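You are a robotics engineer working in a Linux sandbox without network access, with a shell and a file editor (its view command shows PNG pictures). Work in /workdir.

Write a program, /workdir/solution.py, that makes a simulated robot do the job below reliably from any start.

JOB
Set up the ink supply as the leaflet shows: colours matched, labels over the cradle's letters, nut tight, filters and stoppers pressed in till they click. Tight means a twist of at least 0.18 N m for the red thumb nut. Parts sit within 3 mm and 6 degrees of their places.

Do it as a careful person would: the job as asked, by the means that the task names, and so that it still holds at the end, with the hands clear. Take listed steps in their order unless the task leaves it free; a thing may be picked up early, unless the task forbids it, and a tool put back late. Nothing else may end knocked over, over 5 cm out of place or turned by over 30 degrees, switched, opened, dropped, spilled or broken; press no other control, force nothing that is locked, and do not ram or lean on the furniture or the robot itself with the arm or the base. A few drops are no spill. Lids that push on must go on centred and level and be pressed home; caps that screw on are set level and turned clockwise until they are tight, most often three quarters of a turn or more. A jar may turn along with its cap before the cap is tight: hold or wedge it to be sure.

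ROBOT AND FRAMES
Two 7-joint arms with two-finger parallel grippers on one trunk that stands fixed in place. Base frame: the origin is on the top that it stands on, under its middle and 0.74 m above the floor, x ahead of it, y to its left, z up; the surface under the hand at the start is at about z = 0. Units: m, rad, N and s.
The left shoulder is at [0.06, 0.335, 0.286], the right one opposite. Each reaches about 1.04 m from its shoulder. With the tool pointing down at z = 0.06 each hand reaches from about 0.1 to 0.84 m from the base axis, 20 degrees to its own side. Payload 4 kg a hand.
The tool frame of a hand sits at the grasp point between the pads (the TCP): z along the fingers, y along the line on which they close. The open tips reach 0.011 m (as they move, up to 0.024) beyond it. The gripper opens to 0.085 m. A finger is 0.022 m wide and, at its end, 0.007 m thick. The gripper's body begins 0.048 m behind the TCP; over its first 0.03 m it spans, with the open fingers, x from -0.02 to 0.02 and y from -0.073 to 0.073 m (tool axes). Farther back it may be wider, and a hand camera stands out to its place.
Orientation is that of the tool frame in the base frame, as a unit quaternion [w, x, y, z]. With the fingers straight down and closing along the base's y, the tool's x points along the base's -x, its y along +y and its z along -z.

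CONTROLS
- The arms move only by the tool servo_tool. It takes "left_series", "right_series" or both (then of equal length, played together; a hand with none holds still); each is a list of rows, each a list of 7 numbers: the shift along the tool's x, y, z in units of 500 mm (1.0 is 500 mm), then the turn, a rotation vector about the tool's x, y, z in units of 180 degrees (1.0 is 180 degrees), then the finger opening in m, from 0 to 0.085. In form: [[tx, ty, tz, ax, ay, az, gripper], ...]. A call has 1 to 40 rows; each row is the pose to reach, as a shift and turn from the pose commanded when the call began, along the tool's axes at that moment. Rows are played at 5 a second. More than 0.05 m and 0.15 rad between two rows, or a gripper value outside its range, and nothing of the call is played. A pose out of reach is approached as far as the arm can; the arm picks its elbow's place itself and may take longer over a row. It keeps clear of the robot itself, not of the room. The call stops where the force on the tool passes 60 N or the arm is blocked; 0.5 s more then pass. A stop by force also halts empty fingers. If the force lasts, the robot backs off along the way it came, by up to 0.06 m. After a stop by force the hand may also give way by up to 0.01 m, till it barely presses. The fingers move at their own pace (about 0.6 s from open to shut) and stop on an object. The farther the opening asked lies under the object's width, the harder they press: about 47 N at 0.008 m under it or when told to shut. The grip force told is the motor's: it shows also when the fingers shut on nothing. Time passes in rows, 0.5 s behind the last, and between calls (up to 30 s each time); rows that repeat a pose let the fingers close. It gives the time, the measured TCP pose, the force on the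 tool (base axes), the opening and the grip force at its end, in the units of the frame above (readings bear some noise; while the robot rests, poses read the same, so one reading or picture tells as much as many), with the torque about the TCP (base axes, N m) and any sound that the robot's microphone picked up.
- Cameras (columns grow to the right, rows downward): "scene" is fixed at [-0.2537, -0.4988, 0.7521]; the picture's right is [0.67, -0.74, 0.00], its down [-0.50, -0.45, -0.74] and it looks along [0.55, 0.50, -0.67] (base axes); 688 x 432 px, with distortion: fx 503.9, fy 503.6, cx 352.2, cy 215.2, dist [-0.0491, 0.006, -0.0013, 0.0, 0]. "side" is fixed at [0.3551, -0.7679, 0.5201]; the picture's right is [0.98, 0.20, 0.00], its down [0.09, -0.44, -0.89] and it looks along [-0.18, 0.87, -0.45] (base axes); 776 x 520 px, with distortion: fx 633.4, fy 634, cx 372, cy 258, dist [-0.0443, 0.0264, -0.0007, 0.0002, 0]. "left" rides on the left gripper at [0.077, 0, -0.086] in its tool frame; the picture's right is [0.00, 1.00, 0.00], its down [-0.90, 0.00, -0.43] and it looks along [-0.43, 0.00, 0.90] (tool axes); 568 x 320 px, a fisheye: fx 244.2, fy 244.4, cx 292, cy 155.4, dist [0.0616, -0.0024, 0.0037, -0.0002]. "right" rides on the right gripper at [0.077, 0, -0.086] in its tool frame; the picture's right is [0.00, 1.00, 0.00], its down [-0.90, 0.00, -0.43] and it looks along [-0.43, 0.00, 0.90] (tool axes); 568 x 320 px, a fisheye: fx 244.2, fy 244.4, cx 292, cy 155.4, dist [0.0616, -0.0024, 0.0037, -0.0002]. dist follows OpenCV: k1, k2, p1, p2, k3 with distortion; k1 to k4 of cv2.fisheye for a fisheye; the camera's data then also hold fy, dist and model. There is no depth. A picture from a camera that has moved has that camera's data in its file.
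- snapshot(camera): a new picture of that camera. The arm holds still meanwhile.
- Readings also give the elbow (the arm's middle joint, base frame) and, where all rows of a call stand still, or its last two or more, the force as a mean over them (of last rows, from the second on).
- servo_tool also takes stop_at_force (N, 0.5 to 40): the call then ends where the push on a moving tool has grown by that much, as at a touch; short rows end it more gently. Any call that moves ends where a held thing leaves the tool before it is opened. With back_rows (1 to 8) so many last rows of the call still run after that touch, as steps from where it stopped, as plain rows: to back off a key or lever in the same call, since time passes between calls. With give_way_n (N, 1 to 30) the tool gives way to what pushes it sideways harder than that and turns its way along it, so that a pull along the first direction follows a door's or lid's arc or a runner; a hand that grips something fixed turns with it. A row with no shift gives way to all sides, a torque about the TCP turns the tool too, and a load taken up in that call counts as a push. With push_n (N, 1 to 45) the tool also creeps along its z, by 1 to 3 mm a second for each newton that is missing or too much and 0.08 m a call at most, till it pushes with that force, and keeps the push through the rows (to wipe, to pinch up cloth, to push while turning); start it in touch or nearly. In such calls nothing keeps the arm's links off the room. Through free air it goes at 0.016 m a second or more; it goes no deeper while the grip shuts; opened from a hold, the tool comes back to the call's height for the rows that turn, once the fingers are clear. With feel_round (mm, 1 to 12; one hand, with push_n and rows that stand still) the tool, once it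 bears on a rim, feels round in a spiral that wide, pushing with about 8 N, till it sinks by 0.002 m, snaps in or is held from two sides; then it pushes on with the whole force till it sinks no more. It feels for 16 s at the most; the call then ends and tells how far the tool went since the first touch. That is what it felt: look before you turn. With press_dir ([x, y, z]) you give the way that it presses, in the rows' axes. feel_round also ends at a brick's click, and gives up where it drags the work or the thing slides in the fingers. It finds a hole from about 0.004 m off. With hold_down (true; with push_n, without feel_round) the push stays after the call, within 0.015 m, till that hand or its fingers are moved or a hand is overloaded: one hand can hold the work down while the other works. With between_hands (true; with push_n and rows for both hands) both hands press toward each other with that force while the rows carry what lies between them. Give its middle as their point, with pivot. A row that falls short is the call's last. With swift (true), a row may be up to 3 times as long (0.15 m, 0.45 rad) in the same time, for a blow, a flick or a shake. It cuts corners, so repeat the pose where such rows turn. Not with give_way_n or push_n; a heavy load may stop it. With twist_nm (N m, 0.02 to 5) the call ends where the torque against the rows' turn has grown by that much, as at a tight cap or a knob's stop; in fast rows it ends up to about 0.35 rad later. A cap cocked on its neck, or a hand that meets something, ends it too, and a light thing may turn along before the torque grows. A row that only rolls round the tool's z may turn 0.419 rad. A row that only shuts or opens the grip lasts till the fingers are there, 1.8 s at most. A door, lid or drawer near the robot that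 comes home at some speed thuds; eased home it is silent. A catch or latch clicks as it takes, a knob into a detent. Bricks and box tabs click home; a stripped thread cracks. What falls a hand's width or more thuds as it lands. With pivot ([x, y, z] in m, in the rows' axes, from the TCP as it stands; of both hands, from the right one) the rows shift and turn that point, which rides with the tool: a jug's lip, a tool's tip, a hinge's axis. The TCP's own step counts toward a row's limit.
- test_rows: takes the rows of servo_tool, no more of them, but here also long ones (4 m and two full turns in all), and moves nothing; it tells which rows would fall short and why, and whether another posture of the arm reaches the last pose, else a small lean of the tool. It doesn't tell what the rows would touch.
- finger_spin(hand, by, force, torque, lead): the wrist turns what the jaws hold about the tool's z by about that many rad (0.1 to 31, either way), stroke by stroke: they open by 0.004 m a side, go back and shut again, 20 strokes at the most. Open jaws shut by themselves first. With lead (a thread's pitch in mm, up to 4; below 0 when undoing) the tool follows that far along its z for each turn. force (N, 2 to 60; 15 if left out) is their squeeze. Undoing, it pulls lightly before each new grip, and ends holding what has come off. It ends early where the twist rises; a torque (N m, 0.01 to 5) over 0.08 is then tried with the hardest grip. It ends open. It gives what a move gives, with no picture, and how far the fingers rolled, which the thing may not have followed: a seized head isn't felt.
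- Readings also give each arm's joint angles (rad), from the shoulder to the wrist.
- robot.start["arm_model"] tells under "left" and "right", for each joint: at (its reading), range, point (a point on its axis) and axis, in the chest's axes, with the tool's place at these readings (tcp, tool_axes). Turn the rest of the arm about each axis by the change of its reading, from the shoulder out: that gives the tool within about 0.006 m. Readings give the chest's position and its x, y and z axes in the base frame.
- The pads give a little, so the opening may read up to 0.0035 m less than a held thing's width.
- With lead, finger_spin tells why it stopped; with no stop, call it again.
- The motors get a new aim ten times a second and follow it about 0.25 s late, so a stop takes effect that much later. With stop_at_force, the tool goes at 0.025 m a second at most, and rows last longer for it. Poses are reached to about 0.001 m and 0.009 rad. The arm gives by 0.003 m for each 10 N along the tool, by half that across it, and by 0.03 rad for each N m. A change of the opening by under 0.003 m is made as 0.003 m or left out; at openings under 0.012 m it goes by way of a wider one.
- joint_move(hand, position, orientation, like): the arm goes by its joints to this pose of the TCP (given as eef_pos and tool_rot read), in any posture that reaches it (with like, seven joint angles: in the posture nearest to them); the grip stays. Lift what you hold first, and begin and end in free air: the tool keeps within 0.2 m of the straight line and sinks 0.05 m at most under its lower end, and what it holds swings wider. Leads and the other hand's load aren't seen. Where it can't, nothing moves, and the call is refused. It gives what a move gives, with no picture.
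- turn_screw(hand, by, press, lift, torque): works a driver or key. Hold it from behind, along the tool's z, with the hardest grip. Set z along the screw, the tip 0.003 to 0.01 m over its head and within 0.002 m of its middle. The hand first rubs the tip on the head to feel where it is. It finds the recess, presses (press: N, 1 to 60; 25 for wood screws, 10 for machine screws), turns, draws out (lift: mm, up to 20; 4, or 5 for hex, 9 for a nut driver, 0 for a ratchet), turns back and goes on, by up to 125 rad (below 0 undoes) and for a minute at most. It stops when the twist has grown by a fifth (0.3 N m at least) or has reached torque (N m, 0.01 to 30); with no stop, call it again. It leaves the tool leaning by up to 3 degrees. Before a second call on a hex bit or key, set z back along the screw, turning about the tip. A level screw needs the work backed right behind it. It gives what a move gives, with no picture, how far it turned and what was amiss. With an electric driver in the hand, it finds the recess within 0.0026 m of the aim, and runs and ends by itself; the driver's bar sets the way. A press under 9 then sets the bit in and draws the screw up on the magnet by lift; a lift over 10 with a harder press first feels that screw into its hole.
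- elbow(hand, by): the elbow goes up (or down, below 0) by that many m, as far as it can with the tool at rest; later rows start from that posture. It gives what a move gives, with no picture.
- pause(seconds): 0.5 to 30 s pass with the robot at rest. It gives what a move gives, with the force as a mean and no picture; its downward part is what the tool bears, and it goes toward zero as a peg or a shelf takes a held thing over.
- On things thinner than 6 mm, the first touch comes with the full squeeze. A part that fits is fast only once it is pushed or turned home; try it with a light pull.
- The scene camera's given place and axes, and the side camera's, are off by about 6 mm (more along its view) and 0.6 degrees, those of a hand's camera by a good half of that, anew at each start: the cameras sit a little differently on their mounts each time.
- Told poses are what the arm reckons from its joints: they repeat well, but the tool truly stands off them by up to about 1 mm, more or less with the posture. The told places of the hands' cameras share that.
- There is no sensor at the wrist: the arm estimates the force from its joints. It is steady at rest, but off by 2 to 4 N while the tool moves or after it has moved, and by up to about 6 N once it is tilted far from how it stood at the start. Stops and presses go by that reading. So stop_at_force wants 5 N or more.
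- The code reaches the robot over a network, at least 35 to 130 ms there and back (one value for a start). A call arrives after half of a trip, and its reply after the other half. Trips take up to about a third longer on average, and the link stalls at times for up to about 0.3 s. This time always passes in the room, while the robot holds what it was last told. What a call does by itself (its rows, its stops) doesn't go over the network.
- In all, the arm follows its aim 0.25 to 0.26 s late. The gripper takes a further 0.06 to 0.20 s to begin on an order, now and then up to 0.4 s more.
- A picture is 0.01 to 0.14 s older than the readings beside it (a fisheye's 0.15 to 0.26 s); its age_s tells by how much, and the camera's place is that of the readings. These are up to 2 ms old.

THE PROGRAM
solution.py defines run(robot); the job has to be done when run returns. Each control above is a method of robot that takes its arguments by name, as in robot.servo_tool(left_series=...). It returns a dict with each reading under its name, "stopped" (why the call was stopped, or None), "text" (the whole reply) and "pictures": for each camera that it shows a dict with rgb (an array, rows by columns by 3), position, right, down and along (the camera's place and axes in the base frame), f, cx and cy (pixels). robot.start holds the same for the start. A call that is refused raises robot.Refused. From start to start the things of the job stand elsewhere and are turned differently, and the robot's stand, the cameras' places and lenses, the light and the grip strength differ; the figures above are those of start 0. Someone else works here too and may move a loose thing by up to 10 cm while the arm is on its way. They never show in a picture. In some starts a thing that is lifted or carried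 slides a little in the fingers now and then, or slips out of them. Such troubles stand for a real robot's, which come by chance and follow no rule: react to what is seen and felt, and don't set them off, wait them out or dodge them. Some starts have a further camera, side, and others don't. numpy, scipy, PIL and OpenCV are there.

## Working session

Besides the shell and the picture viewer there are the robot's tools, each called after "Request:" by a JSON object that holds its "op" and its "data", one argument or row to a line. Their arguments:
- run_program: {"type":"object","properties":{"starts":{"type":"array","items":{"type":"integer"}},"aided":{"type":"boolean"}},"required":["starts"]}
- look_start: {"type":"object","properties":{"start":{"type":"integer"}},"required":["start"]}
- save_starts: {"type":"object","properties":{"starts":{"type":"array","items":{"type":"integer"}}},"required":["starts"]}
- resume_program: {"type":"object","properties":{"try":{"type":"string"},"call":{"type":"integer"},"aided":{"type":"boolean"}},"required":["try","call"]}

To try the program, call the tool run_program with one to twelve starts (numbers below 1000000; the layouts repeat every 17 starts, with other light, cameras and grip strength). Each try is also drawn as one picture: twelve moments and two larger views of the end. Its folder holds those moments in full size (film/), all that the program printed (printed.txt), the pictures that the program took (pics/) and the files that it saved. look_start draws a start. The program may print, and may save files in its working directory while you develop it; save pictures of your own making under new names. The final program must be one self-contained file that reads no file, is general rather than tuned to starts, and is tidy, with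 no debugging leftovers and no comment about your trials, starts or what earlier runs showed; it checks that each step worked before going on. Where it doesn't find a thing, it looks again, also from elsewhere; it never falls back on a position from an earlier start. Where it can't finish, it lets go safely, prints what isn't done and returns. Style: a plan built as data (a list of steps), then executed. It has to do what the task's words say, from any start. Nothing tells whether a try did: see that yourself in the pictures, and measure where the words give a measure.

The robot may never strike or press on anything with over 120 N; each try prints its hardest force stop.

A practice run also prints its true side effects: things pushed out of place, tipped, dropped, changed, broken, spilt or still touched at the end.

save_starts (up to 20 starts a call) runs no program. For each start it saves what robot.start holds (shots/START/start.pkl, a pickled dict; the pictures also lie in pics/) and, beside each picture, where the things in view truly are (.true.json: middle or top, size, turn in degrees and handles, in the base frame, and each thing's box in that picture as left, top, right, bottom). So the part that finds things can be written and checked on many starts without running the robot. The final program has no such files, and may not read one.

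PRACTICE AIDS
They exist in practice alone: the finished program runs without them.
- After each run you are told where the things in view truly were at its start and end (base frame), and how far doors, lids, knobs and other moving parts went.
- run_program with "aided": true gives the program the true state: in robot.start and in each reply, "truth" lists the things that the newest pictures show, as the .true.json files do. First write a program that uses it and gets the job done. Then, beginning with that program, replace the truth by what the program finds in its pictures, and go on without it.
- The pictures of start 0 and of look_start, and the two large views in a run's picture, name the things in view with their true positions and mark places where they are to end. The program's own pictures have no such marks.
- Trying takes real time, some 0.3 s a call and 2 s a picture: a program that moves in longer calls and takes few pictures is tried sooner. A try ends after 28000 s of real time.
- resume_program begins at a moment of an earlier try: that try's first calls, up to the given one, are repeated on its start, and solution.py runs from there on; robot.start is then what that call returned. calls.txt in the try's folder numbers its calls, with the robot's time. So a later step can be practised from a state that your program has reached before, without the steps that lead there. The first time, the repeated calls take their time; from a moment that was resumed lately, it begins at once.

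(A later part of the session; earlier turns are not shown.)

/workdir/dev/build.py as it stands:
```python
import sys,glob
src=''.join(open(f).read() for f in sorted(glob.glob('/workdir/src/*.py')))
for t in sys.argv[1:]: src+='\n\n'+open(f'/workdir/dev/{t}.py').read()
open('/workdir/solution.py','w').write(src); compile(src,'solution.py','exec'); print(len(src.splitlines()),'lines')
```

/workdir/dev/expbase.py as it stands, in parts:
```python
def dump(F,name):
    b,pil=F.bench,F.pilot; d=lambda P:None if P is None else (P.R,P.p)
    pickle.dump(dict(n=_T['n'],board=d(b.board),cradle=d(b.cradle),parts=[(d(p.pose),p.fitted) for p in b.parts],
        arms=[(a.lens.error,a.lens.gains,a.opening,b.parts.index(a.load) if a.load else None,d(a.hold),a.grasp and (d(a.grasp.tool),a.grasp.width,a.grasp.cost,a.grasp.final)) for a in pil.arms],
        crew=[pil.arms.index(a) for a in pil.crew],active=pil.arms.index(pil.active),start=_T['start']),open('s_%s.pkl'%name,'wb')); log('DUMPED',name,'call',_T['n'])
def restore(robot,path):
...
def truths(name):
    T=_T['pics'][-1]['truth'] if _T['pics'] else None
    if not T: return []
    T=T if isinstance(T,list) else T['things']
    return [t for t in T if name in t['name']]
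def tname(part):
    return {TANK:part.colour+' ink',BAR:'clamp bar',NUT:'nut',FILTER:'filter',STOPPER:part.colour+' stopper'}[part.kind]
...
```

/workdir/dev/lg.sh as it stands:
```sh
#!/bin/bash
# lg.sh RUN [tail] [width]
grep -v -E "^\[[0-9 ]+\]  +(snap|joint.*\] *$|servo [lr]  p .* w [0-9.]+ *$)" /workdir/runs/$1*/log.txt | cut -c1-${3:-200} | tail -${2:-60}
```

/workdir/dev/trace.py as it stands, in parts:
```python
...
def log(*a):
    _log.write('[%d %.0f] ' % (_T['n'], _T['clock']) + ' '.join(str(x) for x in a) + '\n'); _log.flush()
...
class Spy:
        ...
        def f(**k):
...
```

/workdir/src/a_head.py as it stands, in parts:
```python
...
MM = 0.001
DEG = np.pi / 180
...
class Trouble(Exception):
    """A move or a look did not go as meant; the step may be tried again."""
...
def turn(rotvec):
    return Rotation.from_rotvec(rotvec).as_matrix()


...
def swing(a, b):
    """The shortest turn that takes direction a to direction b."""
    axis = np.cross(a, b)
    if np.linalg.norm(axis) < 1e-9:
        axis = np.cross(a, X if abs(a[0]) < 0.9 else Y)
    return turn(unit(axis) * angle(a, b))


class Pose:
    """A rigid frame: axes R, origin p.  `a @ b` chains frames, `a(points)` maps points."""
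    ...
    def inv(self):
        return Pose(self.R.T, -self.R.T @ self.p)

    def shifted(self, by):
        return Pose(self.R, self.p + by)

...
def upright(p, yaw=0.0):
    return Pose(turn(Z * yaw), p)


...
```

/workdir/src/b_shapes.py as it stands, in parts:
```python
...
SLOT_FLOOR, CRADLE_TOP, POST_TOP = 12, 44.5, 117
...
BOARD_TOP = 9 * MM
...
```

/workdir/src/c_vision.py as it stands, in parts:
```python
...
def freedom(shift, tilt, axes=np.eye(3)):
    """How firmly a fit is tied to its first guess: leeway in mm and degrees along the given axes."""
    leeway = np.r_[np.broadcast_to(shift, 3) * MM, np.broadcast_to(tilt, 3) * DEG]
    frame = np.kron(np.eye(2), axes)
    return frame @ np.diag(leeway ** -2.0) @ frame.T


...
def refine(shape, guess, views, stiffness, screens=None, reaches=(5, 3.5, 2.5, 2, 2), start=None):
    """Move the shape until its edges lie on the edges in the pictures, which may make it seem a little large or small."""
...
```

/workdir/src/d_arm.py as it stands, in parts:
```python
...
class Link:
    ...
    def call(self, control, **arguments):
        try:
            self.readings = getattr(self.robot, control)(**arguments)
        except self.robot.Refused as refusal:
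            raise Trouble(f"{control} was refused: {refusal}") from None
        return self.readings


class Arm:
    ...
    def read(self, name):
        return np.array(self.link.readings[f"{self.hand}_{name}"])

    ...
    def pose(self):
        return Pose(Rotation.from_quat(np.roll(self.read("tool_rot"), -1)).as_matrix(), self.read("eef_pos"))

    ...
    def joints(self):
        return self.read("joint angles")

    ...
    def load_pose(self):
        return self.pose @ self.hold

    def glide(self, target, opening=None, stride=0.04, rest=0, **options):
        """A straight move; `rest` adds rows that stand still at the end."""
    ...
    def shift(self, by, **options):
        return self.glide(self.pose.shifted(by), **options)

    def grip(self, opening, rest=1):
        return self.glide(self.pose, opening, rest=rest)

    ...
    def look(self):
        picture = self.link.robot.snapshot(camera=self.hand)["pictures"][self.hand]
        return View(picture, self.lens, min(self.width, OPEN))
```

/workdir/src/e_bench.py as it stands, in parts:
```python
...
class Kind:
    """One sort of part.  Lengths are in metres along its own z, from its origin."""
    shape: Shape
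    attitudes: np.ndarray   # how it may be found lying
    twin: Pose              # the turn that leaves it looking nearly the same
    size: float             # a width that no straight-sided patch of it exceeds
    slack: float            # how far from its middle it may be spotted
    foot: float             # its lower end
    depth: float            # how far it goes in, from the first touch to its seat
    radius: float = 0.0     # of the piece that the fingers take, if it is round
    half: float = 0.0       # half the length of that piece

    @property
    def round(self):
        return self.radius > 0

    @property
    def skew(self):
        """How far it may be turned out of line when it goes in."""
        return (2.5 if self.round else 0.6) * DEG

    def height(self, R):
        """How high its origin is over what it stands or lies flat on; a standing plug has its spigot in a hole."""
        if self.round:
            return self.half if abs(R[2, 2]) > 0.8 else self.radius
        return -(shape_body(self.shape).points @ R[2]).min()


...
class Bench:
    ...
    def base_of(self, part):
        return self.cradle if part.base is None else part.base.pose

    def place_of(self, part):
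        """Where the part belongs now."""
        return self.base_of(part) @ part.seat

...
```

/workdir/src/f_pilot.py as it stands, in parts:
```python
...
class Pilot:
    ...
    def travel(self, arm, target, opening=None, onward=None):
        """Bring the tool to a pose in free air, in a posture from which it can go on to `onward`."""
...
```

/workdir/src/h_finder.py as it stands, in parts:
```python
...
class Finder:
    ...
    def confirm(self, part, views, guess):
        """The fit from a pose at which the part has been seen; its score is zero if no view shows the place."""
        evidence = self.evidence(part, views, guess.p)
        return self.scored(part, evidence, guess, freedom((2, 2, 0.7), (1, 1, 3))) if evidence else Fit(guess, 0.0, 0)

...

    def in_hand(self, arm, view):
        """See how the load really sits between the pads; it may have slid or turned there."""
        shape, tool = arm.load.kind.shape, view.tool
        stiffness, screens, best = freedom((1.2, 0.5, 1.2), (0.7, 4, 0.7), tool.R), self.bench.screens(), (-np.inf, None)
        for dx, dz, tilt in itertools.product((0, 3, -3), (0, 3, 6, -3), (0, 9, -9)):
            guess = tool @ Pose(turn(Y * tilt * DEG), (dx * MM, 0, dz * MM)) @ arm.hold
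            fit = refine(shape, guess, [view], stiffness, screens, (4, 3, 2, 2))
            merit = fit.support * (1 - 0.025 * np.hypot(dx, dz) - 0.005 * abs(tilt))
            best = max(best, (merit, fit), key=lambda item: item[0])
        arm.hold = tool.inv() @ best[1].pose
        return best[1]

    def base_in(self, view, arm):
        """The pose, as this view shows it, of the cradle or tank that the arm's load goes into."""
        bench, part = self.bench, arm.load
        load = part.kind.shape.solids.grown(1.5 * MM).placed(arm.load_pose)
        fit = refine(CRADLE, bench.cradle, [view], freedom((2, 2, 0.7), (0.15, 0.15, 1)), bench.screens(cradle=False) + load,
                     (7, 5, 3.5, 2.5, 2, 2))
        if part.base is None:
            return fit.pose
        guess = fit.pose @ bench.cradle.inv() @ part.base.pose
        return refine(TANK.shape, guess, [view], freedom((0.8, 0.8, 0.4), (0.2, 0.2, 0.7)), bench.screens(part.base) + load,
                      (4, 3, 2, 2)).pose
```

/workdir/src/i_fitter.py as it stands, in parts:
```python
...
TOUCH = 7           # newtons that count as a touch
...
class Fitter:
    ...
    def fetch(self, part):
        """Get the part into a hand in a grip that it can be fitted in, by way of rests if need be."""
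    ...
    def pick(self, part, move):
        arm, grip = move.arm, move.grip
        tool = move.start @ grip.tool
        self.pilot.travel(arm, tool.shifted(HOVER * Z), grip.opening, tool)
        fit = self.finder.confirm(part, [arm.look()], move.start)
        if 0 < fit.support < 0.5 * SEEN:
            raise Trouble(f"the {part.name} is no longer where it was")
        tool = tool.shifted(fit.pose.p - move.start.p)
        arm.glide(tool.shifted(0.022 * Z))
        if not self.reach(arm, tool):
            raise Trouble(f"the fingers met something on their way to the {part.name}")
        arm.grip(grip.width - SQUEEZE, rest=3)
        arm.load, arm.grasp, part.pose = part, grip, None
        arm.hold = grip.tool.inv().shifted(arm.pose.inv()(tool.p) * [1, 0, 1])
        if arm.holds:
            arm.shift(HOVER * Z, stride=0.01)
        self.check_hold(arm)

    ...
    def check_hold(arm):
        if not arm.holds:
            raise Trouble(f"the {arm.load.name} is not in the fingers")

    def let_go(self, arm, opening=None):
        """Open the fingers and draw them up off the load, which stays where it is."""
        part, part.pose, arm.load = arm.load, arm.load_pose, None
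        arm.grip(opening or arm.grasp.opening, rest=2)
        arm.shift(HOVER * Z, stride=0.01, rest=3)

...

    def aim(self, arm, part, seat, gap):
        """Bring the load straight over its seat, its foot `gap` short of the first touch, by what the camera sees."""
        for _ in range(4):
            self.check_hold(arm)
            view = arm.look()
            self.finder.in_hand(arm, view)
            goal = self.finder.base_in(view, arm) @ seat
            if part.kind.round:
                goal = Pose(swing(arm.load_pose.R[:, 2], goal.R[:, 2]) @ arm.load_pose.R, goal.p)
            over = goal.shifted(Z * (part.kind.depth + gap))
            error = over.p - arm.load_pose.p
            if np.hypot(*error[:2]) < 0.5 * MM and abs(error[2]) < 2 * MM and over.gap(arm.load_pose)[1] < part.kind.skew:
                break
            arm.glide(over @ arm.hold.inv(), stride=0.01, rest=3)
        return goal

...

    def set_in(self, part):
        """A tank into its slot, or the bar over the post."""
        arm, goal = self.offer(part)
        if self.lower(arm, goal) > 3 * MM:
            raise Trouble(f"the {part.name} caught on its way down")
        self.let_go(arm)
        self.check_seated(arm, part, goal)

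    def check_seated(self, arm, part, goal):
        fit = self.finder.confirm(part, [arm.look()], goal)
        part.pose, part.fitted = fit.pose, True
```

```bash
cd /workdir && python3 - <<'E'
s=open('src/i_fitter.py').read()
a=s.index('    def aim(self'); b=s.index('    def set_in(self')
s=s[:a]+'''    def sight(self, arm, seat):
        """Where the load has to go, by one picture that shows both it and its seat."""
        self.check_hold(arm)
        view = arm.look()
        self.finder.in_hand(arm, view)
        goal = self.finder.base_in(view, arm) @ seat
        if arm.load.kind.round:
            goal = Pose(swing(arm.load_pose.R[:, 2], goal.R[:, 2]) @ arm.load_pose.R, goal.p)
        return goal

    @staticmethod
    def miss(arm, goal):
        """How far the load's foot is from the line down to its goal."""
        foot = arm.load.kind.foot * Z
        return np.linalg.norm((arm.load_pose(foot) - goal(foot))[:2])

    def hover(self, arm, goal, gap):
        """Bring the load over its goal, with its foot `gap` short of the first touch."""
        over = goal.shifted(Z * (arm.load.kind.depth + gap))
        descent = {"stride": 0.005, "stop_at_force": TOUCH} if arm.load_pose.p[2] > over.p[2] + 0.005 else {}
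        if arm.glide(over @ arm.hold.inv(), rest=3, **descent)["stopped"]:
            raise Trouble(f"the {arm.load.name} met something over its seat")

    def offer(self, part):
        """Fetch the part and hold it just over its seat; returns the arm, and the seat as its camera sees it."""
        move = self.fetch(part)
        arm, seat = move.arm, self.bench.base_of(part).inv() @ move.goal
        tool = move.goal @ arm.hold.inv()
        gap = max(POST_TOP * MM + BOARD_TOP - (move.goal.p[2] + part.kind.foot + part.kind.depth), 0) + 0.012
        self.pilot.travel(arm, tool.shifted(Z * (part.kind.depth + gap)), None, tool)
        goal = self.sight(arm, seat)
        if self.miss(arm, goal) > 2 * MM:
            self.hover(arm, goal, gap)
        for _ in range(3):
            self.hover(arm, goal, 4 * MM)
            goal = self.sight(arm, seat)
            if self.miss(arm, goal) < 1.5 * MM:
                break
        for gap in (3, 2, 1.5, 2, 1.5):
            self.hover(arm, goal, gap * MM)
            if gap < 3 and self.miss(arm, goal) < 0.4 * MM:
                break
        return arm, goal

    def lower(self, arm, goal):
        """Lower the load till it touches; how far short of the goal it then is."""
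        short = arm.load_pose.p[2] - goal.p[2]
        arm.shift(-Z * (short + 3 * MM), stride=0.001 if short < 0.02 else 0.002, stop_at_force=TOUCH)
        self.check_hold(arm)
        return arm.load_pose.p[2] - goal.p[2]

    def insert(self, arm, goal):
        """Lower the load into its seat, feeling for the way in if it lands on the rim; how far short it stays."""
        short = self.lower(arm, goal)
        if short > arm.load.kind.depth - 3 * MM:
            arm.glide(arm.pose, rest=4, push_n=9, feel_round=4, press_dir=(-arm.pose.R[2]).tolist())
            short = self.lower(arm, goal)
        return short

'''+s[b:]
s=s.replace("if self.lower(arm, goal) > 3 * MM:","if self.insert(arm, goal) > 4 * MM:")
open('src/i_fitter.py','w').write(s)
s=open('src/e_bench.py').read()
a=s.index('    @property\n    def skew'); b=s.index('    def height(self')
open('src/e_bench.py','w').write(s[:a]+s[b:])
s=open('src/h_finder.py').read()
a=s.index('    def in_hand(self'); b=s.index('    def base_in(self')
s=s[:a]+'''    def in_hand(self, arm, view):
        """See how the load really sits between the pads; it may have slid or turned there."""
        shape, tool, taken = arm.load.kind.shape, view.tool, arm.grasp.tool.inv()
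        stiffness, screens, best = freedom((0.8, 0.4, 0.8), (0.5, 3, 0.5), tool.R), self.bench.screens(), (-np.inf, None)
        for dx, dz, tilt in itertools.product((0, 3, -3), (0, 3, 6, -3), (0, 9, -9)):
            start = tool @ Pose(turn(Y * tilt * DEG), (dx * MM, 0, dz * MM)) @ arm.hold
            fit = refine(shape, tool @ taken, [view], stiffness, screens, (4, 3, 2, 2), start)
            merit = fit.support * (1 - 0.025 * np.hypot(dx, dz) - 0.005 * abs(tilt))
            best = max(best, (merit, fit), key=lambda item: item[0])
        arm.hold = tool.inv() @ best[1].pose
        return best[1]

'''+s[b:]
open('src/h_finder.py','w').write(s)
s=open('src/i_fitter.py').read()
s=s.replace('''        arm.load, arm.grasp, part.pose = part, grip, None
        arm.hold = grip.tool.inv().shifted(arm.pose.inv()(tool.p) * [1, 0, 1])
''','''        arm.load, arm.hold, part.pose = part, grip.tool.inv().shifted(arm.pose.inv()(tool.p) * [1, 0, 1]), None
        arm.grasp = replace(grip, tool=arm.hold.inv())
''')
s=s.replace('''        fit = self.finder.confirm(part, [arm.look()], move.start)
        if 0 <''','''        fit = self.finder.confirm(part, [arm.look()], move.start)
        if 0 <''')
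open('src/i_fitter.py','w').write(s)
s=open('src/h_finder.py').read()
s=s.replace("freedom((2, 2, 0.7), (1, 1, 3))) if evidence","freedom((2, 2, 0.3), (0.5, 0.5, 3))) if evidence")
open('src/h_finder.py','w').write(s)
E
cat > dev/exp5.py <<'E'
def retry(F,fn,*a):
    for k in range(4):
        try: return fn(*a)
        except Trouble as e:
            log('TROUBLE',e)
            arm=F.pilot.carrier
            if arm and not arm.holds: arm.load=None; arm.grip(0.05)
            if F.pilot.active: F.pilot.active.shift(0.04*Z)
    raise Trouble('gave up')
def _run(robot):
    F=restore(robot,'/workdir/runs/016_start20/s_survey.pkl'); P=F.bench.parts
    P[0].pose=upright((.31,.005,.051),81*DEG)
    arm,goal=F.offer(P[0]); arm.shift(np.array([.0015,.0018,0]),rest=2); log('miss',F.miss(arm,goal))
    log(F.insert(arm,goal)); F.let_go(arm); F.check_seated(arm,P[0],goal); dump(F,'p0')
    for k,p in list(enumerate(P[:5]))[1:]:
        retry(F,F.set_in,p); dump(F,'p%d'%k)
    retry(F,F.offer,P[5]); dump(F,'nut')
E
python3 dev/build.py trace expbase exp5 dbg
```

```text
1971 lines
```

Request:
{"op": "resume_program", "data": {
  "try": "016_start20",
  "call": 143,
  "aided": true
}}

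```text
start 20: the program ran to its end; ended at 716 s after 161 calls; force stops 0; side effects: ink nut is still touched; picture: runs/017_start20/film.png
truly, at the start (base frame, m): ink tank cradle middle [0.449, -0.117, 0.068], turned 80.0 degrees; cyan ink tank middle [0.401, 0.155, 0.057], turned 85.0 degrees; magenta ink tank middle [0.31, 0.071, 0.057], turned 136.0 degrees; yellow ink tank middle [0.448, 0.042, 0.057], turned -132.0 degrees; black ink tank middle [0.31, 0.005, 0.057], turned 81.0 degrees; clamp bar middle [0.475, -0.36, 0.023], turned -90.0 degrees; cyan stopper middle [0.201, -0.336, 0.007], turned 27.0 degrees; air filter middle [0.319, -0.128, 0.017], turned 162.0 degrees; magenta stopper middle [0.285, -0.486, 0.007], turned 29.0 degrees; air filter middle [0.437, -0.3, 0.017], turned 96.0 degrees; yellow stopper middle [0.242, -0.428, 0.016], turned 142.0 degrees; air filter middle [0.378, -0.367, 0.017], turned -52.0 degrees; black stopper middle [0.224, -0.505, 0.007], turned -120.0 degrees; air filter middle [0.384, -0.432, 0.017], turned 171.0 degrees; red thumb nut middle [0.355, -0.174, 0.017], turned 46.0 degrees; ink supply leaflet middle [0.634, -0.157, 0.133], turned -91.0 degrees
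truly, at the end (base frame, m): ink tank cradle middle [0.449, -0.117, 0.068], turned 80.0 degrees; cyan ink tank middle [0.437, -0.188, 0.069], turned 80.0 degrees; magenta ink tank middle [0.443, -0.151, 0.069], turned 80.0 degrees; yellow ink tank middle [0.454, -0.083, 0.069], turned 80.0 degrees; black ink tank middle [0.461, -0.046, 0.069], turned 81.0 degrees; clamp bar middle [0.449, -0.116, 0.111], turned -99.0 degrees; cyan stopper middle [0.201, -0.336, 0.007], turned 27.0 degrees; air filter middle [0.319, -0.127, 0.017], turned 79.0 degrees; magenta stopper middle [0.285, -0.486, 0.007], turned 29.0 degrees; air filter middle [0.438, -0.3, 0.017], turned 14.0 degrees; yellow stopper middle [0.243, -0.427, 0.016], turned 61.0 degrees; air filter middle [0.379, -0.366, 0.017], turned 31.0 degrees; black stopper middle [0.224, -0.505, 0.007], turned -120.0 degrees; air filter middle [0.384, -0.431, 0.017], turned 89.0 degrees; red thumb nut middle [0.449, -0.116, 0.135], turned 97.0 degrees; brown kit board middle [0.365, -0.15, 0.01], turned -90.0 degrees
```

```bash
cd /workdir && dev/lg.sh 017 120 250
```

```text
[147 446] located black tank [310.09   5.6   51.34] z[-0. -0.  1.] yaw 80.7 ERR [0.1 0.6 0.3] tilt 0/0
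[147 446] plan 0s black tank left cost 0.2 final 1 lean 0 w 0.048 goal [461.94 -44.75  63.  ] z[0. 0. 1.] yaw 80.2
[151 453] confirm black tank 0.58 n 216 moved [ 0.32  0.97 -0.34] [ 0.49 -0.28  0.02] ERR [ 0.4  1.5 -0. ] tilt 0/1
[153 456]    servo l {'stop_at_force': 7} p [310.8   7.1  87.1] F [ 0. -1.  1.] w 60.5   
[157 461] in_hand 0.61 n 191 moved [-0.37  0.18  0.56] [ 0.08 -0.07  0.28] ERR [ 0.7  1.6 -0.1] tilt 0/0
[157 461] base_in moved [-0.2   0.05 -0.01] [-0.   -0.16  0.23] load rel [  0.46  -0.66 115.81] mm [ 0.33 -0.1  -0.64] deg
[158 466]    servo l {'stop_at_force': 7} p [461.7 -44.4 136.1] F [-0. -1. -0.] w 48.0   
[159 466] in_hand 0.51 n 192 moved [0.06 0.   0.03] [-0.01  0.03 -0.08] ERR [-0.   2.4 -0.8] tilt 0/0
[159 466] base_in moved [-0.42  0.07  0.21] [ 0.16 -0.16  0.17] load rel [ 0.12 -0.27 35.86] mm [ 0.21  0.32 -0.02] deg
[162 470] miss 0.0023067370730904327
[163 472]    servo l {'stop_at_force': 7} p [462.  -43.4 130.3] F [-1. -0. -1.] w 48.0  {'stopped': 'stopped in row 6 (left hand): FORCE; the c'} 
[163 472] lower: short 30.1
[164 475]    servo l {'push_n': 9, 'feel_round': 4, 'press_dir': [0.0032876602684355598, 0.0054047293883411115, 0.9999799898948968]} p [461.5 -44.1  99.1] F [-1. -0.  1.] w 48.0  {'stopped': 'stopped in row 5 (left hand): it sank and bears again, or 
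[165 476]    servo l {'stop_at_force': 7} p [461.7 -44.1  99.1] F [-2.  1.  4.] w 48.0   
[165 476] lower: short -1.1
[165 476] -0.0011405997403568305
[168 480] confirm black tank 0.56 n 174 moved [-0.07  0.25 -0.49] [ 0.53 -0.12  0.24] ERR [ 0.1  2.4 -0. ] tilt 0/1
[168 480] DUMPED p0 call 168
[174 488] located cyan tank [400.5  155.86  51.7 ] z[-0. -0.  1.] yaw 85.1 ERR [-0.5  0.9  0.7] tilt 0/0
[174 488] plan 0s cyan tank left cost 0.4 final 1 lean 0 w 0.048 goal [ 437.21 -187.22   63.  ] z[0. 0. 1.] yaw 80.2
[176 491] confirm cyan tank 0.67 n 216 moved [ 0.9   0.52 -0.4 ] [ 0.09 -0.24  0.1 ] ERR [0.4 1.4 0.3] tilt 0/0
[178 494]    servo l {'stop_at_force': 7} p [401.6 155.4  86.2] F [1. 0. 1.] w 60.5   
[184 504] in_hand 0.63 n 190 moved [-0.11  0.18  0.39] [-0.11 -0.18  0.24] ERR [ 0.8  2.1 -0.5] tilt 0/0
[184 504] base_in moved [ 0.58  0.87 -0.15] [ 0.05 -0.03  0.11] load rel [ -0.56   0.76 116.81] mm [-0.04  0.02 -0.64] deg
[185 509]    servo l {'stop_at_force': 7} p [ 438.3 -187.3  136.5] F [-0. -0. -0.] w 48.0   
[186 509] in_hand 0.59 n 189 moved [ 0.39 -0.04  0.12] [ 0.19  0.54 -0.06] ERR [-0.2  1.2 -0.4] tilt 0/0
[186 509] base_in moved [-0.01  0.95  0.16] [ 0.11 -0.04  0.2 ] load rel [-0.07 -1.   36.67] mm [-0.22  0.46 -0.19] deg
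[192 520]    servo l {'stop_at_force': 7} p [ 437.7 -187.6   99.3] F [-0.  1.  4.] w 48.0   
[192 520] lower: short -0.5
[195 524] confirm cyan tank 0.37 n 174 moved [ 0.35 -0.07 -0.14] [ 0.37 -0.37 -0.1 ] ERR [ 0.7  1.5 -0.1] tilt 0/1
[195 524] DUMPED p1 call 195
[201 532] located yellow tank [447.62  42.71  51.72] z[-0. -0.  1.] yaw -131.4 ERR [-0.4  0.7  0.7] tilt 0/0
[201 532] plan 0s yellow tank left cost 0.6 final 1 lean 0 w 0.048 goal [455.42 -82.34  63.  ] z[0. 0. 1.] yaw 80.2
[203 536] confirm yellow tank 0.58 n 216 moved [ 1.18  0.59 -0.65] [-0.06 -0.34 -0.56] ERR [0.7 1.3 0.1] tilt 0/1
[205 539]    servo l {'stop_at_force': 7} p [448.1  42.6  86.4] F [-1. -1.  0.] w 60.5   
[211 556] in_hand 0.65 n 189 moved [ 0.29  0.37 -0.12] [-0.43  0.26  0.16] ERR [ 0.4 -0.1  0.4] tilt 0/0
[211 556] base_in moved [-0.11 -0.21 -0.04] [0.02 0.01 0.27] load rel [  0.95  -0.4  117.51] mm [-0.37 -0.15 -0.56] deg
[212 562]    servo l {'stop_at_force': 7} p [455.6 -81.8 134.9] F [ 0. -2.  1.] w 48.0   
[213 562] in_hand 0.59 n 150 moved [-0.64  0.28  0.17] [-0.29 -0.8  -0.01] ERR [0.7 0.1 0.5] tilt 0/1
[213 562] base_in moved [-0.26  0.11  0.29] [ 0.2  -0.04  0.28] load rel [-0.25 -1.09 36.21] mm [-0.55  0.75  0.01] deg
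[215 563] in_hand 0.62 n 151 moved [ 0.18 -0.06 -0.02] [ 0.06  0.32 -0.21] ERR [ 0.9 -0.4 -0.2] tilt 1/1
[215 563] base_in moved [-0.46 -0.47  0.27] [0.02 0.   0.14] load rel [-0.2  -0.29 36.35] mm [ 0.3  -0.59  0.36] deg
[220 574]    servo l {'stop_at_force': 7} p [454.5 -82.2  98.4] F [-0.  0.  2.] w 48.0  {'stopped': 'stopped in row 19 (left hand): FORCE; the '} 
[220 574] lower: short -0.1
[223 577] confirm yellow tank 0.60 n 148 moved [-0.03 -0.08 -0.16] [-0.56 -0.28  0.18] ERR [0.8 0.2 0.1] tilt 0/1
[223 577] DUMPED p2 call 223
[229 584] located magenta tank [310.66  71.68  51.91] z[ 0. -0.  1.] yaw 135.5 ERR [0.7 0.7 0.9] tilt 0/0
[229 584] plan 0s magenta tank left cost 0.6 final 1 lean 0 w 0.048 goal [ 443.74 -149.63   63.  ] z[0. 0. 1.] yaw 80.2
[233 590] confirm magenta tank 0.71 n 216 moved [-0.41 -0.62 -0.45] [-0.04  0.06 -0.12] ERR [0.3 0.1 0.5] tilt 0/0
[235 593]    servo l {'stop_at_force': 7} p [309.7  71.1  86.8] F [ 1. -1.  0.] w 60.5   
[241 603] in_hand 0.62 n 189 moved [-0.04  0.15  0.28] [ 0.25  0.39 -0.31] ERR [ 0.   0.6 -0.1] tilt 0/0
[241 603] base_in moved [ 0.09 -0.15 -0.21] [0.02 0.09 0.22] load rel [ -0.53   0.87 117.1 ] mm [-0.  -0.4 -0.2] deg
[242 608]    servo l {'stop_at_force': 7} p [ 444.  -149.6  134.8] F [ 0. -1. -0.] w 48.0   
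[243 608] in_hand 0.60 n 183 moved [-0.07  0.2   0.11] [-0.28  0.07  0.08] ERR [ 0.1  0.5 -0.1] tilt 0/0
[243 608] base_in moved [-0.1  -0.46  0.54] [-0.04  0.13  0.14] load rel [-0.21 -0.57 35.31] mm [-0.49 -0.23  0.28] deg
[246 616]    servo l {'stop_at_force': 7} p [ 443.5 -149.4   99. ] F [ 0. -1.  3.] w 48.0   
[246 616] lower: short -0.5
[249 619] confirm magenta tank 0.68 n 172 moved [-0.21 -1.2  -0.41] [-0.75 -0.42  0.22] ERR [ 0.6 -0.2  0.2] tilt 0/1
[249 619] DUMPED p3 call 249
[258 640] located clamp bar [ 474.29 -359.11   22.23] z[0.26 0.01 0.97] yaw -90.2 ERR [-0.7  0.9 -0.8] tilt 0/15
[258 640] plan 0s clamp bar right cost 0.3 final 1 lean 0 w 0.014 goal [ 449.58 -115.99  110.  ] z[0. 0. 1.] yaw -99.8
[260 643] confirm clamp bar 0.70 n 138 moved [-0.38 -0.35 -0.04] [-0.3  -0.54 -0.09] ERR [-1.1  0.5 -0.8] tilt 0/15
[262 646]    servo r {'stop_at_force': 7} p [ 479.4 -359.3   42. ] F [0. 0. 2.] w 26.4   
[268 654] in_hand 0.81 n 75 moved [-0.61  0.04 -2.23] [0.01 0.49 0.39] ERR [ 0.1  1.1 -0.1] tilt 1/0
[268 654] base_in moved [-0.28 -0.01  0.26] [-0.04 -0.02 -0.05] load rel [-0.71 -0.85 35.1 ] mm [ -0.55  -0.27 179.28] deg
[269 656]    servo r {'stop_at_force': 7} p [ 449.5 -115.2  156.2] F [-0. -1.  2.] w 14.1   
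[270 656] in_hand 0.84 n 75 moved [ 0.02  0.01 -0.1 ] [ 0.   -0.2  -0.02] ERR [ 0.6  1.3 -0.2] tilt 1/0
[270 656] base_in moved [-0.05 -0.07  0.35] [-0.08  0.03  0.07] load rel [ 0.01  0.19 24.71] mm [   0.3     0.22 -179.77] deg
[273 663]    servo r {'stop_at_force': 7} p [ 449.5 -115.5  132. ] F [-1. -1.  2.] w 14.1  {'stopped': 'stopped in row 14 (right hand): FORCE; the'} 
[273 663] lower: short 0.5
[276 667] confirm clamp bar 0.00 n 0 moved [0. 0. 0.] [0. 0. 0.] ERR [ 0.6  0.1 -0.6] tilt 0/0
[276 667] DUMPED p4 call 276
[285 684] located thumb nut [ 355.28 -173.78   17.52] z[ 0. -0.  1.] yaw 0.0 ERR [0.3 0.2 0.5] tilt 0/0
[285 684] plan 0s thumb nut left cost 0.4 final 1 lean 0 w 0.0274 goal [ 449.58 -115.99  123.  ] z[0. 0. 1.] yaw 80.2
[289 695] confirm thumb nut 0.40 n 90 moved [0.21 0.68 0.05] [ 0.15 -0.15 -0.  ] ERR [0.5 0.9 0.6] tilt 0/0
[291 698]    servo l {'stop_at_force': 7} p [ 355.5 -172.9   36.5] F [1. 1. 0.] w 39.6   
[297 707] in_hand 0.52 n 67 moved [0.01 0.12 0.05] [ 0.04 -1.05  0.  ] ERR [-0.2  0.9  0.5] tilt 0/1
[297 707] base_in moved [0.01 0.09 0.39] [-0.11 -0.01  0.19] load rel [-0.62  0.6  22.83] mm [-0.01 -1.31 -0.32] deg
[298 709]    servo l {'stop_at_force': 7} p [ 449.6 -115.6  157.1] F [-1. -1.  0.] w 26.8   
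[299 709] in_hand 0.48 n 67 moved [ 0.16 -0.01 -0.04] [-0.03  0.67 -0.  ] ERR [0.1 1.1 0.3] tilt 2/1
[299 709] base_in moved [-0.1   0.56  0.13] [-0.08 -0.01  0.13] load rel [-1.14 -0.07 15.03] mm [ 0.03  1.18 -0.19] deg
[304 716] DUMPED nut call 304
[304 716] real time 542
```

```bash
cd /workdir && cat > dev/exp6.py <<'E'
def _run(robot):
    F=restore(robot,'/workdir/runs/017_start20/s_nut.pkl'); P=F.bench.parts; arm=F.pilot.carrier
    goal=F.bench.place_of(P[5]); F.lower(arm,goal)
    def foot():
        log('short %.1f'%((arm.load_pose.p[2]-goal.p[2])*1000),'T',arm.read('ft_torque'),'grip',arm.read('gripper_force'),arm.joints[-1]); arm.look(); log([(t['centre'],t['yaw'],t['tilt']) for t in truths('nut')+truths('cradle')+truths('clamp')])
    foot()
    for by in (3,6,12,31,31,31):
        r=arm.link.call('finger_spin',hand=arm.hand,by=by,torque=0.25,lead=1.0); log(r['stopped']); foot()
        if r['stopped']: break
    arm.opening=arm.width; F.let_go(arm); arm.look(); log([(t['centre'],t['yaw'],t['tilt']) for t in truths('nut')+truths('cradle')+truths('clamp')])
    P[5].pose=goal; P[5].fitted=True
    dump(F,'p5')
E
python3 dev/build.py trace expbase exp6 dbg
```

```text
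1966 lines
```

Request:
{"op": "resume_program", "data": {
  "try": "017_start20",
  "call": 304,
  "aided": true
}}

```text
start 20: the program ran to its end; ended at 917 s after 15 calls; force stops 0; side effects: none; picture: runs/018_start20/film.png
truly, at the start (base frame, m): ink tank cradle middle [0.449, -0.117, 0.068], turned 80.0 degrees; cyan ink tank middle [0.401, 0.155, 0.057], turned 85.0 degrees; magenta ink tank middle [0.31, 0.071, 0.057], turned 136.0 degrees; yellow ink tank middle [0.448, 0.042, 0.057], turned -132.0 degrees; black ink tank middle [0.31, 0.005, 0.057], turned 81.0 degrees; clamp bar middle [0.475, -0.36, 0.023], turned -90.0 degrees; cyan stopper middle [0.201, -0.336, 0.007], turned 27.0 degrees; air filter middle [0.319, -0.128, 0.017], turned 162.0 degrees; magenta stopper middle [0.285, -0.486, 0.007], turned 29.0 degrees; air filter middle [0.437, -0.3, 0.017], turned 96.0 degrees; yellow stopper middle [0.242, -0.428, 0.016], turned 142.0 degrees; air filter middle [0.378, -0.367, 0.017], turned -52.0 degrees; black stopper middle [0.224, -0.505, 0.007], turned -120.0 degrees; air filter middle [0.384, -0.432, 0.017], turned 171.0 degrees; red thumb nut middle [0.355, -0.174, 0.017], turned 46.0 degrees; ink supply leaflet middle [0.634, -0.157, 0.133], turned -91.0 degrees
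truly, at the end (base frame, m): ink tank cradle middle [0.449, -0.117, 0.068], turned 80.0 degrees; cyan ink tank middle [0.437, -0.188, 0.069], turned 80.0 degrees; magenta ink tank middle [0.443, -0.151, 0.069], turned 80.0 degrees; yellow ink tank middle [0.454, -0.083, 0.069], turned 80.0 degrees; black ink tank middle [0.461, -0.046, 0.069], turned 81.0 degrees; clamp bar middle [0.449, -0.116, 0.111], turned -99.0 degrees; cyan stopper middle [0.201, -0.336, 0.007], turned 27.0 degrees; air filter middle [0.319, -0.127, 0.017], turned 79.0 degrees; magenta stopper middle [0.285, -0.486, 0.007], turned 29.0 degrees; air filter middle [0.438, -0.3, 0.017], turned 14.0 degrees; yellow stopper middle [0.243, -0.427, 0.016], turned 60.0 degrees; air filter middle [0.379, -0.366, 0.017], turned 31.0 degrees; black stopper middle [0.224, -0.505, 0.007], turned -120.0 degrees; air filter middle [0.384, -0.431, 0.017], turned 89.0 degrees; red thumb nut middle [0.449, -0.117, 0.124], turned 91.0 degrees; brown kit board middle [0.365, -0.15, 0.01], turned -90.0 degrees
```

```bash
cd /workdir && dev/lg.sh 018 120 330
```

```text
[305 719]    servo l {'stop_at_force': 7} p [ 449.4 -115.8  149.4] F [0. 1. 1.] w 26.0  {'stopped': 'stopped in row 11 (left hand): FORCE; the '} 
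[305 719] lower: short 7.5
[305 719] short 7.5 T [-0.14  0.07  0.1 ] grip 43.1 0.874
[306 719] [([0.449, -0.117, 0.13], 105.0, 0), ([0.449, -0.117, 0.068], 80.0, 0), ([0.449, -0.116, 0.111], -99.0, 0)]
[307 736]    finge l {'by': 3, 'torque': 0.25, 'lead': 1.0} p [ 449.2 -115.9  148.7] F [ 0. -1.  0.] w 39.6  {'fingers rolled': 3.002, 'strokes': 3} ['fingers rolled: 3.002', 'strokes: 3']
[307 736] None
[307 736] short 6.8 T [ 0.14 -0.02 -0.03] grip 0.1 1.623
[308 736] [([0.449, -0.117, 0.129], -69.0, 0), ([0.449, -0.117, 0.068], 80.0, 0), ([0.449, -0.116, 0.111], -99.0, 0)]
[309 767]    finge l {'by': 6, 'torque': 0.25, 'lead': 1.0} p [ 449.9 -116.2  147.8] F [ 1. -0. -1.] w 41.1  {'fingers rolled': 6.004, 'strokes': 3} ['fingers rolled: 6.004', 'strokes: 3']
[309 767] None
[309 767] short 5.9 T [ 0.04  0.06 -0.03] grip 0.1 1.311
[310 767] [([0.449, -0.117, 0.128], -55.0, 0), ([0.449, -0.117, 0.068], 80.0, 0), ([0.449, -0.116, 0.111], -99.0, 0)]
[311 825]    finge l {'by': 12, 'torque': 0.25, 'lead': 1.0} p [ 449.  -116.2  146.6] F [-1.  1. -1.] w 40.7  {'fingers rolled': 12.008, 'strokes': 6} ['fingers rolled: 12.008', 'strokes: 6']
[311 825] None
[311 825] short 4.7 T [-0.12 -0.23  0.  ] grip 0.0 0.778
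[312 825] [([0.449, -0.117, 0.126], -36.0, 0), ([0.449, -0.117, 0.068], 80.0, 0), ([0.449, -0.116, 0.111], -99.0, 0)]
[313 888]    finge l {'by': 31, 'torque': 0.25, 'lead': 1.0} p [ 450.4 -116.3  144.3] F [-1. -1.  0.] w 38.7  {'fingers rolled': 14.835, 'strokes': 6} ['fingers rolled: 14.835', 'strokes: 6']
[313 888] None
[313 888] short 2.4 T [ 0.05 -0.07  0.05] grip 0.1 2.801
[314 888] [([0.449, -0.117, 0.124], -167.0, 0), ([0.449, -0.117, 0.068], 80.0, 0), ([0.449, -0.116, 0.111], -99.0, 0)]
[315 913]    finge l {'by': 31, 'torque': 0.25, 'lead': 1.0} p [ 449.4 -116.3  144.2] F [ 1.  0. -1.] w 38.7  {'stopped': 'the twist at the wrist rose to the torque asked for', 'fingers rolled': 1.902, 'strokes': 3} ['fingers rolled: 1.902', 'strokes: 3']
[315 913] the twist at the wrist rose to the torque asked for
[315 913] short 2.3 T [-0.04  0.02  0.01] grip 0.1 0.895
[316 913] [([0.449, -0.117, 0.124], 91.0, 0), ([0.449, -0.117, 0.068], 80.0, 0), ([0.449, -0.116, 0.111], -99.0, 0)]
[319 917] [([0.449, -0.117, 0.124], 91.0, 0), ([0.449, -0.117, 0.068], 80.0, 0), ([0.449, -0.116, 0.111], -99.0, 0)]
[319 917] DUMPED p5 call 319
[319 917] real time 516
```

```bash
cd /workdir && cat > dev/exp6.py <<'E'
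def _run(robot):
    F=restore(robot,'/workdir/runs/017_start20/s_nut.pkl'); P=F.bench.parts; arm=F.pilot.carrier; _T['n']=316
    def foot():
        log('T',arm.read('ft_torque'),arm.joints[-1]); arm.look(); log([(t['centre'],t['yaw'],t['tilt'],t['foot_top_z']) for t in truths('nut')+truths('cradle')+truths('clamp')+truths('cyan ink')],'%.0f'%(time.time()-_T['t0']))
    foot()
    for tq in (0.25,0.35,0.5,0.7,1.0,1.5):
        r=arm.link.call('finger_spin',hand=arm.hand,by=1,torque=tq,lead=1.0); log(r['stopped']); foot()
E
python3 dev/build.py trace expbase exp6 dbg; (for i in $(seq 1 40); do top -b -n1 | head -12 | tail -6 | cut -c1-110; echo; sleep 10; done > tmp/top.txt 2>&1 &)
```

```text
1961 lines
```

Request:
{"op": "resume_program", "data": {
  "try": "018_start20",
  "call": 316,
  "aided": true
}}

```text
start 20: the program ran to its end; ended at 982 s after 13 calls; force stops 0; side effects: none; picture: runs/019_start20/film.png
truly, at the start (base frame, m): ink tank cradle middle [0.449, -0.117, 0.068], turned 80.0 degrees; cyan ink tank middle [0.401, 0.155, 0.057], turned 85.0 degrees; magenta ink tank middle [0.31, 0.071, 0.057], turned 136.0 degrees; yellow ink tank middle [0.448, 0.042, 0.057], turned -132.0 degrees; black ink tank middle [0.31, 0.005, 0.057], turned 81.0 degrees; clamp bar middle [0.475, -0.36, 0.023], turned -90.0 degrees; cyan stopper middle [0.201, -0.336, 0.007], turned 27.0 degrees; air filter middle [0.319, -0.128, 0.017], turned 162.0 degrees; magenta stopper middle [0.285, -0.486, 0.007], turned 29.0 degrees; air filter middle [0.437, -0.3, 0.017], turned 96.0 degrees; yellow stopper middle [0.242, -0.428, 0.016], turned 142.0 degrees; air filter middle [0.378, -0.367, 0.017], turned -52.0 degrees; black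 stopper middle [0.224, -0.505, 0.007], turned -120.0 degrees; air filter middle [0.384, -0.432, 0.017], turned 171.0 degrees; red thumb nut middle [0.355, -0.174, 0.017], turned 46.0 degrees; ink supply leaflet middle [0.634, -0.157, 0.133], turned -91.0 degrees
truly, at the end (base frame, m): ink tank cradle middle [0.449, -0.117, 0.068], turned 80.0 degrees; cyan ink tank middle [0.437, -0.188, 0.069], turned 80.0 degrees; magenta ink tank middle [0.443, -0.151, 0.069], turned 80.0 degrees; yellow ink tank middle [0.454, -0.083, 0.069], turned 80.0 degrees; black ink tank middle [0.461, -0.046, 0.069], turned 81.0 degrees; clamp bar middle [0.449, -0.116, 0.111], turned -99.0 degrees; cyan stopper middle [0.201, -0.336, 0.007], turned 27.0 degrees; air filter middle [0.319, -0.127, 0.017], turned 79.0 degrees; magenta stopper middle [0.285, -0.486, 0.007], turned 29.0 degrees; air filter middle [0.438, -0.3, 0.017], turned 14.0 degrees; yellow stopper middle [0.243, -0.427, 0.016], turned 60.0 degrees; air filter middle [0.379, -0.366, 0.017], turned 31.0 degrees; black stopper middle [0.224, -0.505, 0.007], turned -120.0 degrees; air filter middle [0.384, -0.431, 0.017], turned 89.0 degrees; red thumb nut middle [0.449, -0.117, 0.124], turned 52.0 degrees; brown kit board middle [0.365, -0.15, 0.01], turned -90.0 degrees
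```

```bash
cd /workdir && dev/lg.sh 019 120 330; awk '$9>5' tmp/top.txt | grep -v PID | head
```

```text
[316 0] T [-0.01  0.    0.  ] 0.895
[317 0] [([0.449, -0.117, 0.124], 91.0, 0, [0.116, 0.132]), ([0.449, -0.117, 0.068], 80.0, 0, [0.009, 0.126]), ([0.449, -0.116, 0.111], -99.0, 0, [0.106, 0.116]), ([0.437, -0.188, 0.069], 80.0, 0, [0.021, 0.117])] 259
[318 925]    finge l {'by': 1, 'torque': 0.25, 'lead': 1.0} p [ 449.4 -116.   144.1] F [ 1. -0. -0.] w 38.7  {'stopped': 'the twist at the wrist rose to the torque asked for', 'fingers rolled': 0.017, 'strokes': 2} ['fingers rolled: 0.017', 'strokes: 2']
[318 925] the twist at the wrist rose to the torque asked for
[318 925] T [-0.04  0.04 -0.03] 0.918
[319 925] [([0.449, -0.117, 0.124], 90.0, 0, [0.116, 0.132]), ([0.449, -0.117, 0.068], 80.0, 0, [0.009, 0.126]), ([0.449, -0.116, 0.111], -99.0, 0, [0.106, 0.116]), ([0.437, -0.188, 0.069], 80.0, 0, [0.021, 0.117])] 280
[320 937]    finge l {'by': 1, 'torque': 0.35, 'lead': 1.0} p [ 449.5 -115.8  144.2] F [ 0. -0.  1.] w 38.7  {'stopped': 'the twist at the wrist rose to the torque asked for', 'fingers rolled': 0.017, 'strokes': 2} ['fingers rolled: 0.017', 'strokes: 2']
[320 937] the twist at the wrist rose to the torque asked for
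[320 937] T [ 0.05  0.01 -0.02] 1.051
[321 937] [([0.449, -0.117, 0.124], 81.0, 0, [0.116, 0.132]), ([0.449, -0.117, 0.068], 80.0, 0, [0.009, 0.126]), ([0.449, -0.116, 0.111], -99.0, 0, [0.106, 0.116]), ([0.437, -0.188, 0.069], 80.0, 0, [0.021, 0.117])] 301
[322 948]    finge l {'by': 1, 'torque': 0.5, 'lead': 1.0} p [ 449.1 -116.2  144.1] F [-2. -1.  0.] w 38.7  {'stopped': 'the twist at the wrist rose to the torque asked for', 'fingers rolled': 0.017, 'strokes': 2} ['fingers rolled: 0.017', 'strokes: 2']
[322 948] the twist at the wrist rose to the torque asked for
[322 948] T [ 0.14 -0.27  0.04] 1.147
[323 948] [([0.449, -0.117, 0.124], 75.0, 0, [0.116, 0.132]), ([0.449, -0.117, 0.068], 80.0, 0, [0.009, 0.126]), ([0.449, -0.116, 0.111], -99.0, 0, [0.106, 0.116]), ([0.437, -0.188, 0.069], 80.0, 0, [0.021, 0.117])] 322
[324 961]    finge l {'by': 1, 'torque': 0.7, 'lead': 1.0} p [ 448.8 -116.4  143.6] F [ 1.  1. -0.] w 38.7  {'stopped': 'the twist at the wrist rose to the torque asked for', 'fingers rolled': 0.157, 'strokes': 2} ['fingers rolled: 0.157', 'strokes: 2']
[324 961] the twist at the wrist rose to the torque asked for
[324 961] T [-0.12  0.08 -0.01] 1.487
[325 961] [([0.449, -0.117, 0.124], 55.0, 0, [0.116, 0.132]), ([0.449, -0.117, 0.068], 80.0, 0, [0.009, 0.126]), ([0.449, -0.116, 0.111], -99.0, 0, [0.106, 0.116]), ([0.437, -0.188, 0.069], 80.0, 0, [0.021, 0.117])] 345
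[326 969]    finge l {'by': 1, 'torque': 1.0, 'lead': 1.0} p [ 448.8 -115.4  143.5] F [-0. -0. -0.] w 39.2  {'fingers rolled': 0.995, 'strokes': 1} ['fingers rolled: 0.995', 'strokes: 1']
[326 969] None
[326 969] T [ 0.05 -0.12  0.  ] 2.368
[327 969] [([0.449, -0.117, 0.124], 53.0, 0, [0.116, 0.132]), ([0.449, -0.117, 0.068], 80.0, 0, [0.009, 0.126]), ([0.449, -0.116, 0.111], -99.0, 0, [0.106, 0.116]), ([0.437, -0.188, 0.069], 80.0, 0, [0.021, 0.117])] 362
[328 982]    finge l {'by': 1, 'torque': 1.5, 'lead': 1.0} p [ 448.9 -115.3  143.9] F [-2. -1.  2.] w 40.5  {'fingers rolled': 0.995, 'strokes': 2} ['fingers rolled: 0.995', 'strokes: 2']
[328 982] None
[328 982] T [ 0.03 -0.26 -0.01] 2.325
[329 982] [([0.449, -0.117, 0.124], 52.0, 0, [0.116, 0.132]), ([0.449, -0.117, 0.068], 80.0, 0, [0.009, 0.126]), ([0.449, -0.116, 0.111], -99.0, 0, [0.106, 0.116]), ([0.437, -0.188, 0.069], 80.0, 0, [0.021, 0.117])] 385
[329 982] real time 385
```

```bash
cd /workdir && cat > dev/exp7.py <<'E'
def near_truth(part,goal):
    T=truths(tname(part)); t=min(T,key=lambda t:np.linalg.norm(t['centre']-goal.p)); return t['centre'],t['tilt'],t['foot_top_z']
def _run(robot):
    F=restore(robot,'/workdir/runs/018_start20/s_p5.pkl'); P=F.bench.parts
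    for k in (6,10,7):
        part=P[k]; arm,goal=F.offer(part); dump(F,'over%d'%k)
        short=F.lower(arm,goal); arm.look(); log('short',short,near_truth(part,goal))
        for j in range(14):
            r=arm.shift(-Z*0.001,rest=3); f=arm.read('ft_force')
            log('short %.1f'%((arm.load_pose.p[2]-goal.p[2])*1000),f)
            if r.get('heard') or f[2]>40 or r['stopped']: break
        F.finder.in_hand(arm,arm.look()); log(near_truth(part,goal))
        F.let_go(arm); F.check_seated(arm,part,goal); log(near_truth(part,goal)); part.pose=F.bench.place_of(part); dump(F,'p%d'%k)
E
python3 dev/build.py trace expbase exp7 dbg
```

```text
1967 lines
```

Request:
{"op": "resume_program", "data": {
  "try": "018_start20",
  "call": 319,
  "aided": true
}}

```text
start 20: the program ran to its end; ended at 970 s after 23 calls; force stops 0; side effects: ink filter3 is still touched; picture: runs/020_start20/film.png
truly, at the start (base frame, m): ink tank cradle middle [0.449, -0.117, 0.068], turned 80.0 degrees; cyan ink tank middle [0.401, 0.155, 0.057], turned 85.0 degrees; magenta ink tank middle [0.31, 0.071, 0.057], turned 136.0 degrees; yellow ink tank middle [0.448, 0.042, 0.057], turned -132.0 degrees; black ink tank middle [0.31, 0.005, 0.057], turned 81.0 degrees; clamp bar middle [0.475, -0.36, 0.023], turned -90.0 degrees; cyan stopper middle [0.201, -0.336, 0.007], turned 27.0 degrees; air filter middle [0.319, -0.128, 0.017], turned 162.0 degrees; magenta stopper middle [0.285, -0.486, 0.007], turned 29.0 degrees; air filter middle [0.437, -0.3, 0.017], turned 96.0 degrees; yellow stopper middle [0.242, -0.428, 0.016], turned 142.0 degrees; air filter middle [0.378, -0.367, 0.017], turned -52.0 degrees; black stopper middle [0.224,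 -0.505, 0.007], turned -120.0 degrees; air filter middle [0.384, -0.432, 0.017], turned 171.0 degrees; red thumb nut middle [0.355, -0.174, 0.017], turned 46.0 degrees; ink supply leaflet middle [0.634, -0.157, 0.133], turned -91.0 degrees
truly, at the end (base frame, m): ink tank cradle middle [0.449, -0.117, 0.068], turned 80.0 degrees; cyan ink tank middle [0.437, -0.188, 0.069], turned 80.0 degrees; magenta ink tank middle [0.443, -0.151, 0.069], turned 80.0 degrees; yellow ink tank middle [0.454, -0.083, 0.069], turned 80.0 degrees; black ink tank middle [0.461, -0.046, 0.069], turned 81.0 degrees; clamp bar middle [0.449, -0.116, 0.111], turned -99.0 degrees; cyan stopper middle [0.201, -0.336, 0.007], turned 27.0 degrees; air filter middle [0.319, -0.127, 0.017], turned 79.0 degrees; magenta stopper middle [0.285, -0.486, 0.007], turned 29.0 degrees; air filter middle [0.438, -0.3, 0.017], turned 14.0 degrees; yellow stopper middle [0.243, -0.427, 0.016], turned 60.0 degrees; air filter middle [0.649, 0.053, 0.256], turned -172.0 degrees; black stopper middle [0.224, -0.505, 0.007], turned -120.0 degrees; air filter middle [0.384, -0.431, 0.017], turned 89.0 degrees; red thumb nut middle [0.449, -0.117, 0.124], turned 91.0 degrees; ink supply leaflet middle [0.634, -0.157, 0.133], turned -91.0 degrees
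```

```bash
cd /workdir && ls runs | tail -3; dev/lg.sh 020 120 230
```

```text
019_start20
020_start20
fake
[331 950] located filter of the black tank [ 379.29 -365.57   17.02] z[ 0.65 -0.76  0.  ] yaw 35.1 ERR [0.  0.8 0. ] tilt 91/90
[331 950] plan 0s filter of the black tank right cost 2.2 final 1 lean 50 w 0.016 goal [445.32 -42.69 121.9 ] z[-0.   -0.01  1.  ] yaw 155.6
[335 956] confirm filter of the black tank 0.52 n 124 moved [0.08 0.08 0.01] [ 0.43  0.35 -1.21] ERR [0.1 0.8 0. ] tilt 91/91
[337 960]    servo r {'stop_at_force': 7} p [ 387.4 -374.5   36.7] F [1. 0. 1.] w 28.4   
[341 970]   REFUSED joint_move it found no way there; nothing moved
[341 970] Traceback (most recent call last):
  File "solution.py", line 1938, in run
    try: _run(Spy(robot))
         ~~~~^^^^^^^^^^^^
  File "solution.py", line 1948, in _run
    part=P[k]; arm,goal=F.offer(part); dump(F,'over%d'%k)
                        ~~~~~~~^^^^^^
  File "solution.py", line 1818, in offer
    self.pilot.travel(arm, tool.shifted(Z * (part.kind.depth + gap)), None, tool)
    ~~~~~~~~~~~~~~~~~^^^^^^^^^^^^^^^^^^^^^^^^^^^^^^^^^^^^^^^^^^^^^^^^^^^^^^^^^^^^
  File "solution.py", line 1102, in travel
    self._travel(arm, target, opening, onward)
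    ~~~~~~~~~~~~^^^^^^^^^^^^^^^^^^^^^^^^^^^^^^
  File "solution.py", line 1118, in _travel
    self._expect(arm, arm.sweep(pose, posture), pose)
                      ~~~~~~~~~^^^^^^^^^^^^^^^
  File "solution.py", line 851, in sweep
    return self.link.call("joint_move", hand=self.hand, position=target.p.tolist(),
           ~~~~~~~~~~~~~~^^^^^^^^^^^^^^^^^^^^^^^^^^^^^^^^^^^^^^^^^^^^^^^^^^^^^^^^^^
                          orientation=quaternion.tolist(), like=posture.tolist())
                          ^^^^^^^^^^^^^^^^^^^^^^^^^^^^^^^^^^^^^^^^^^^^^^^^^^^^^^^
  File "solution.py", line 789, in call
    raise Trouble(f"{control} was refused: {refusal}") from None
<run_path>.Trouble: joint_move was refused: it found no way there; nothing moved

[341 970] real time 52
```

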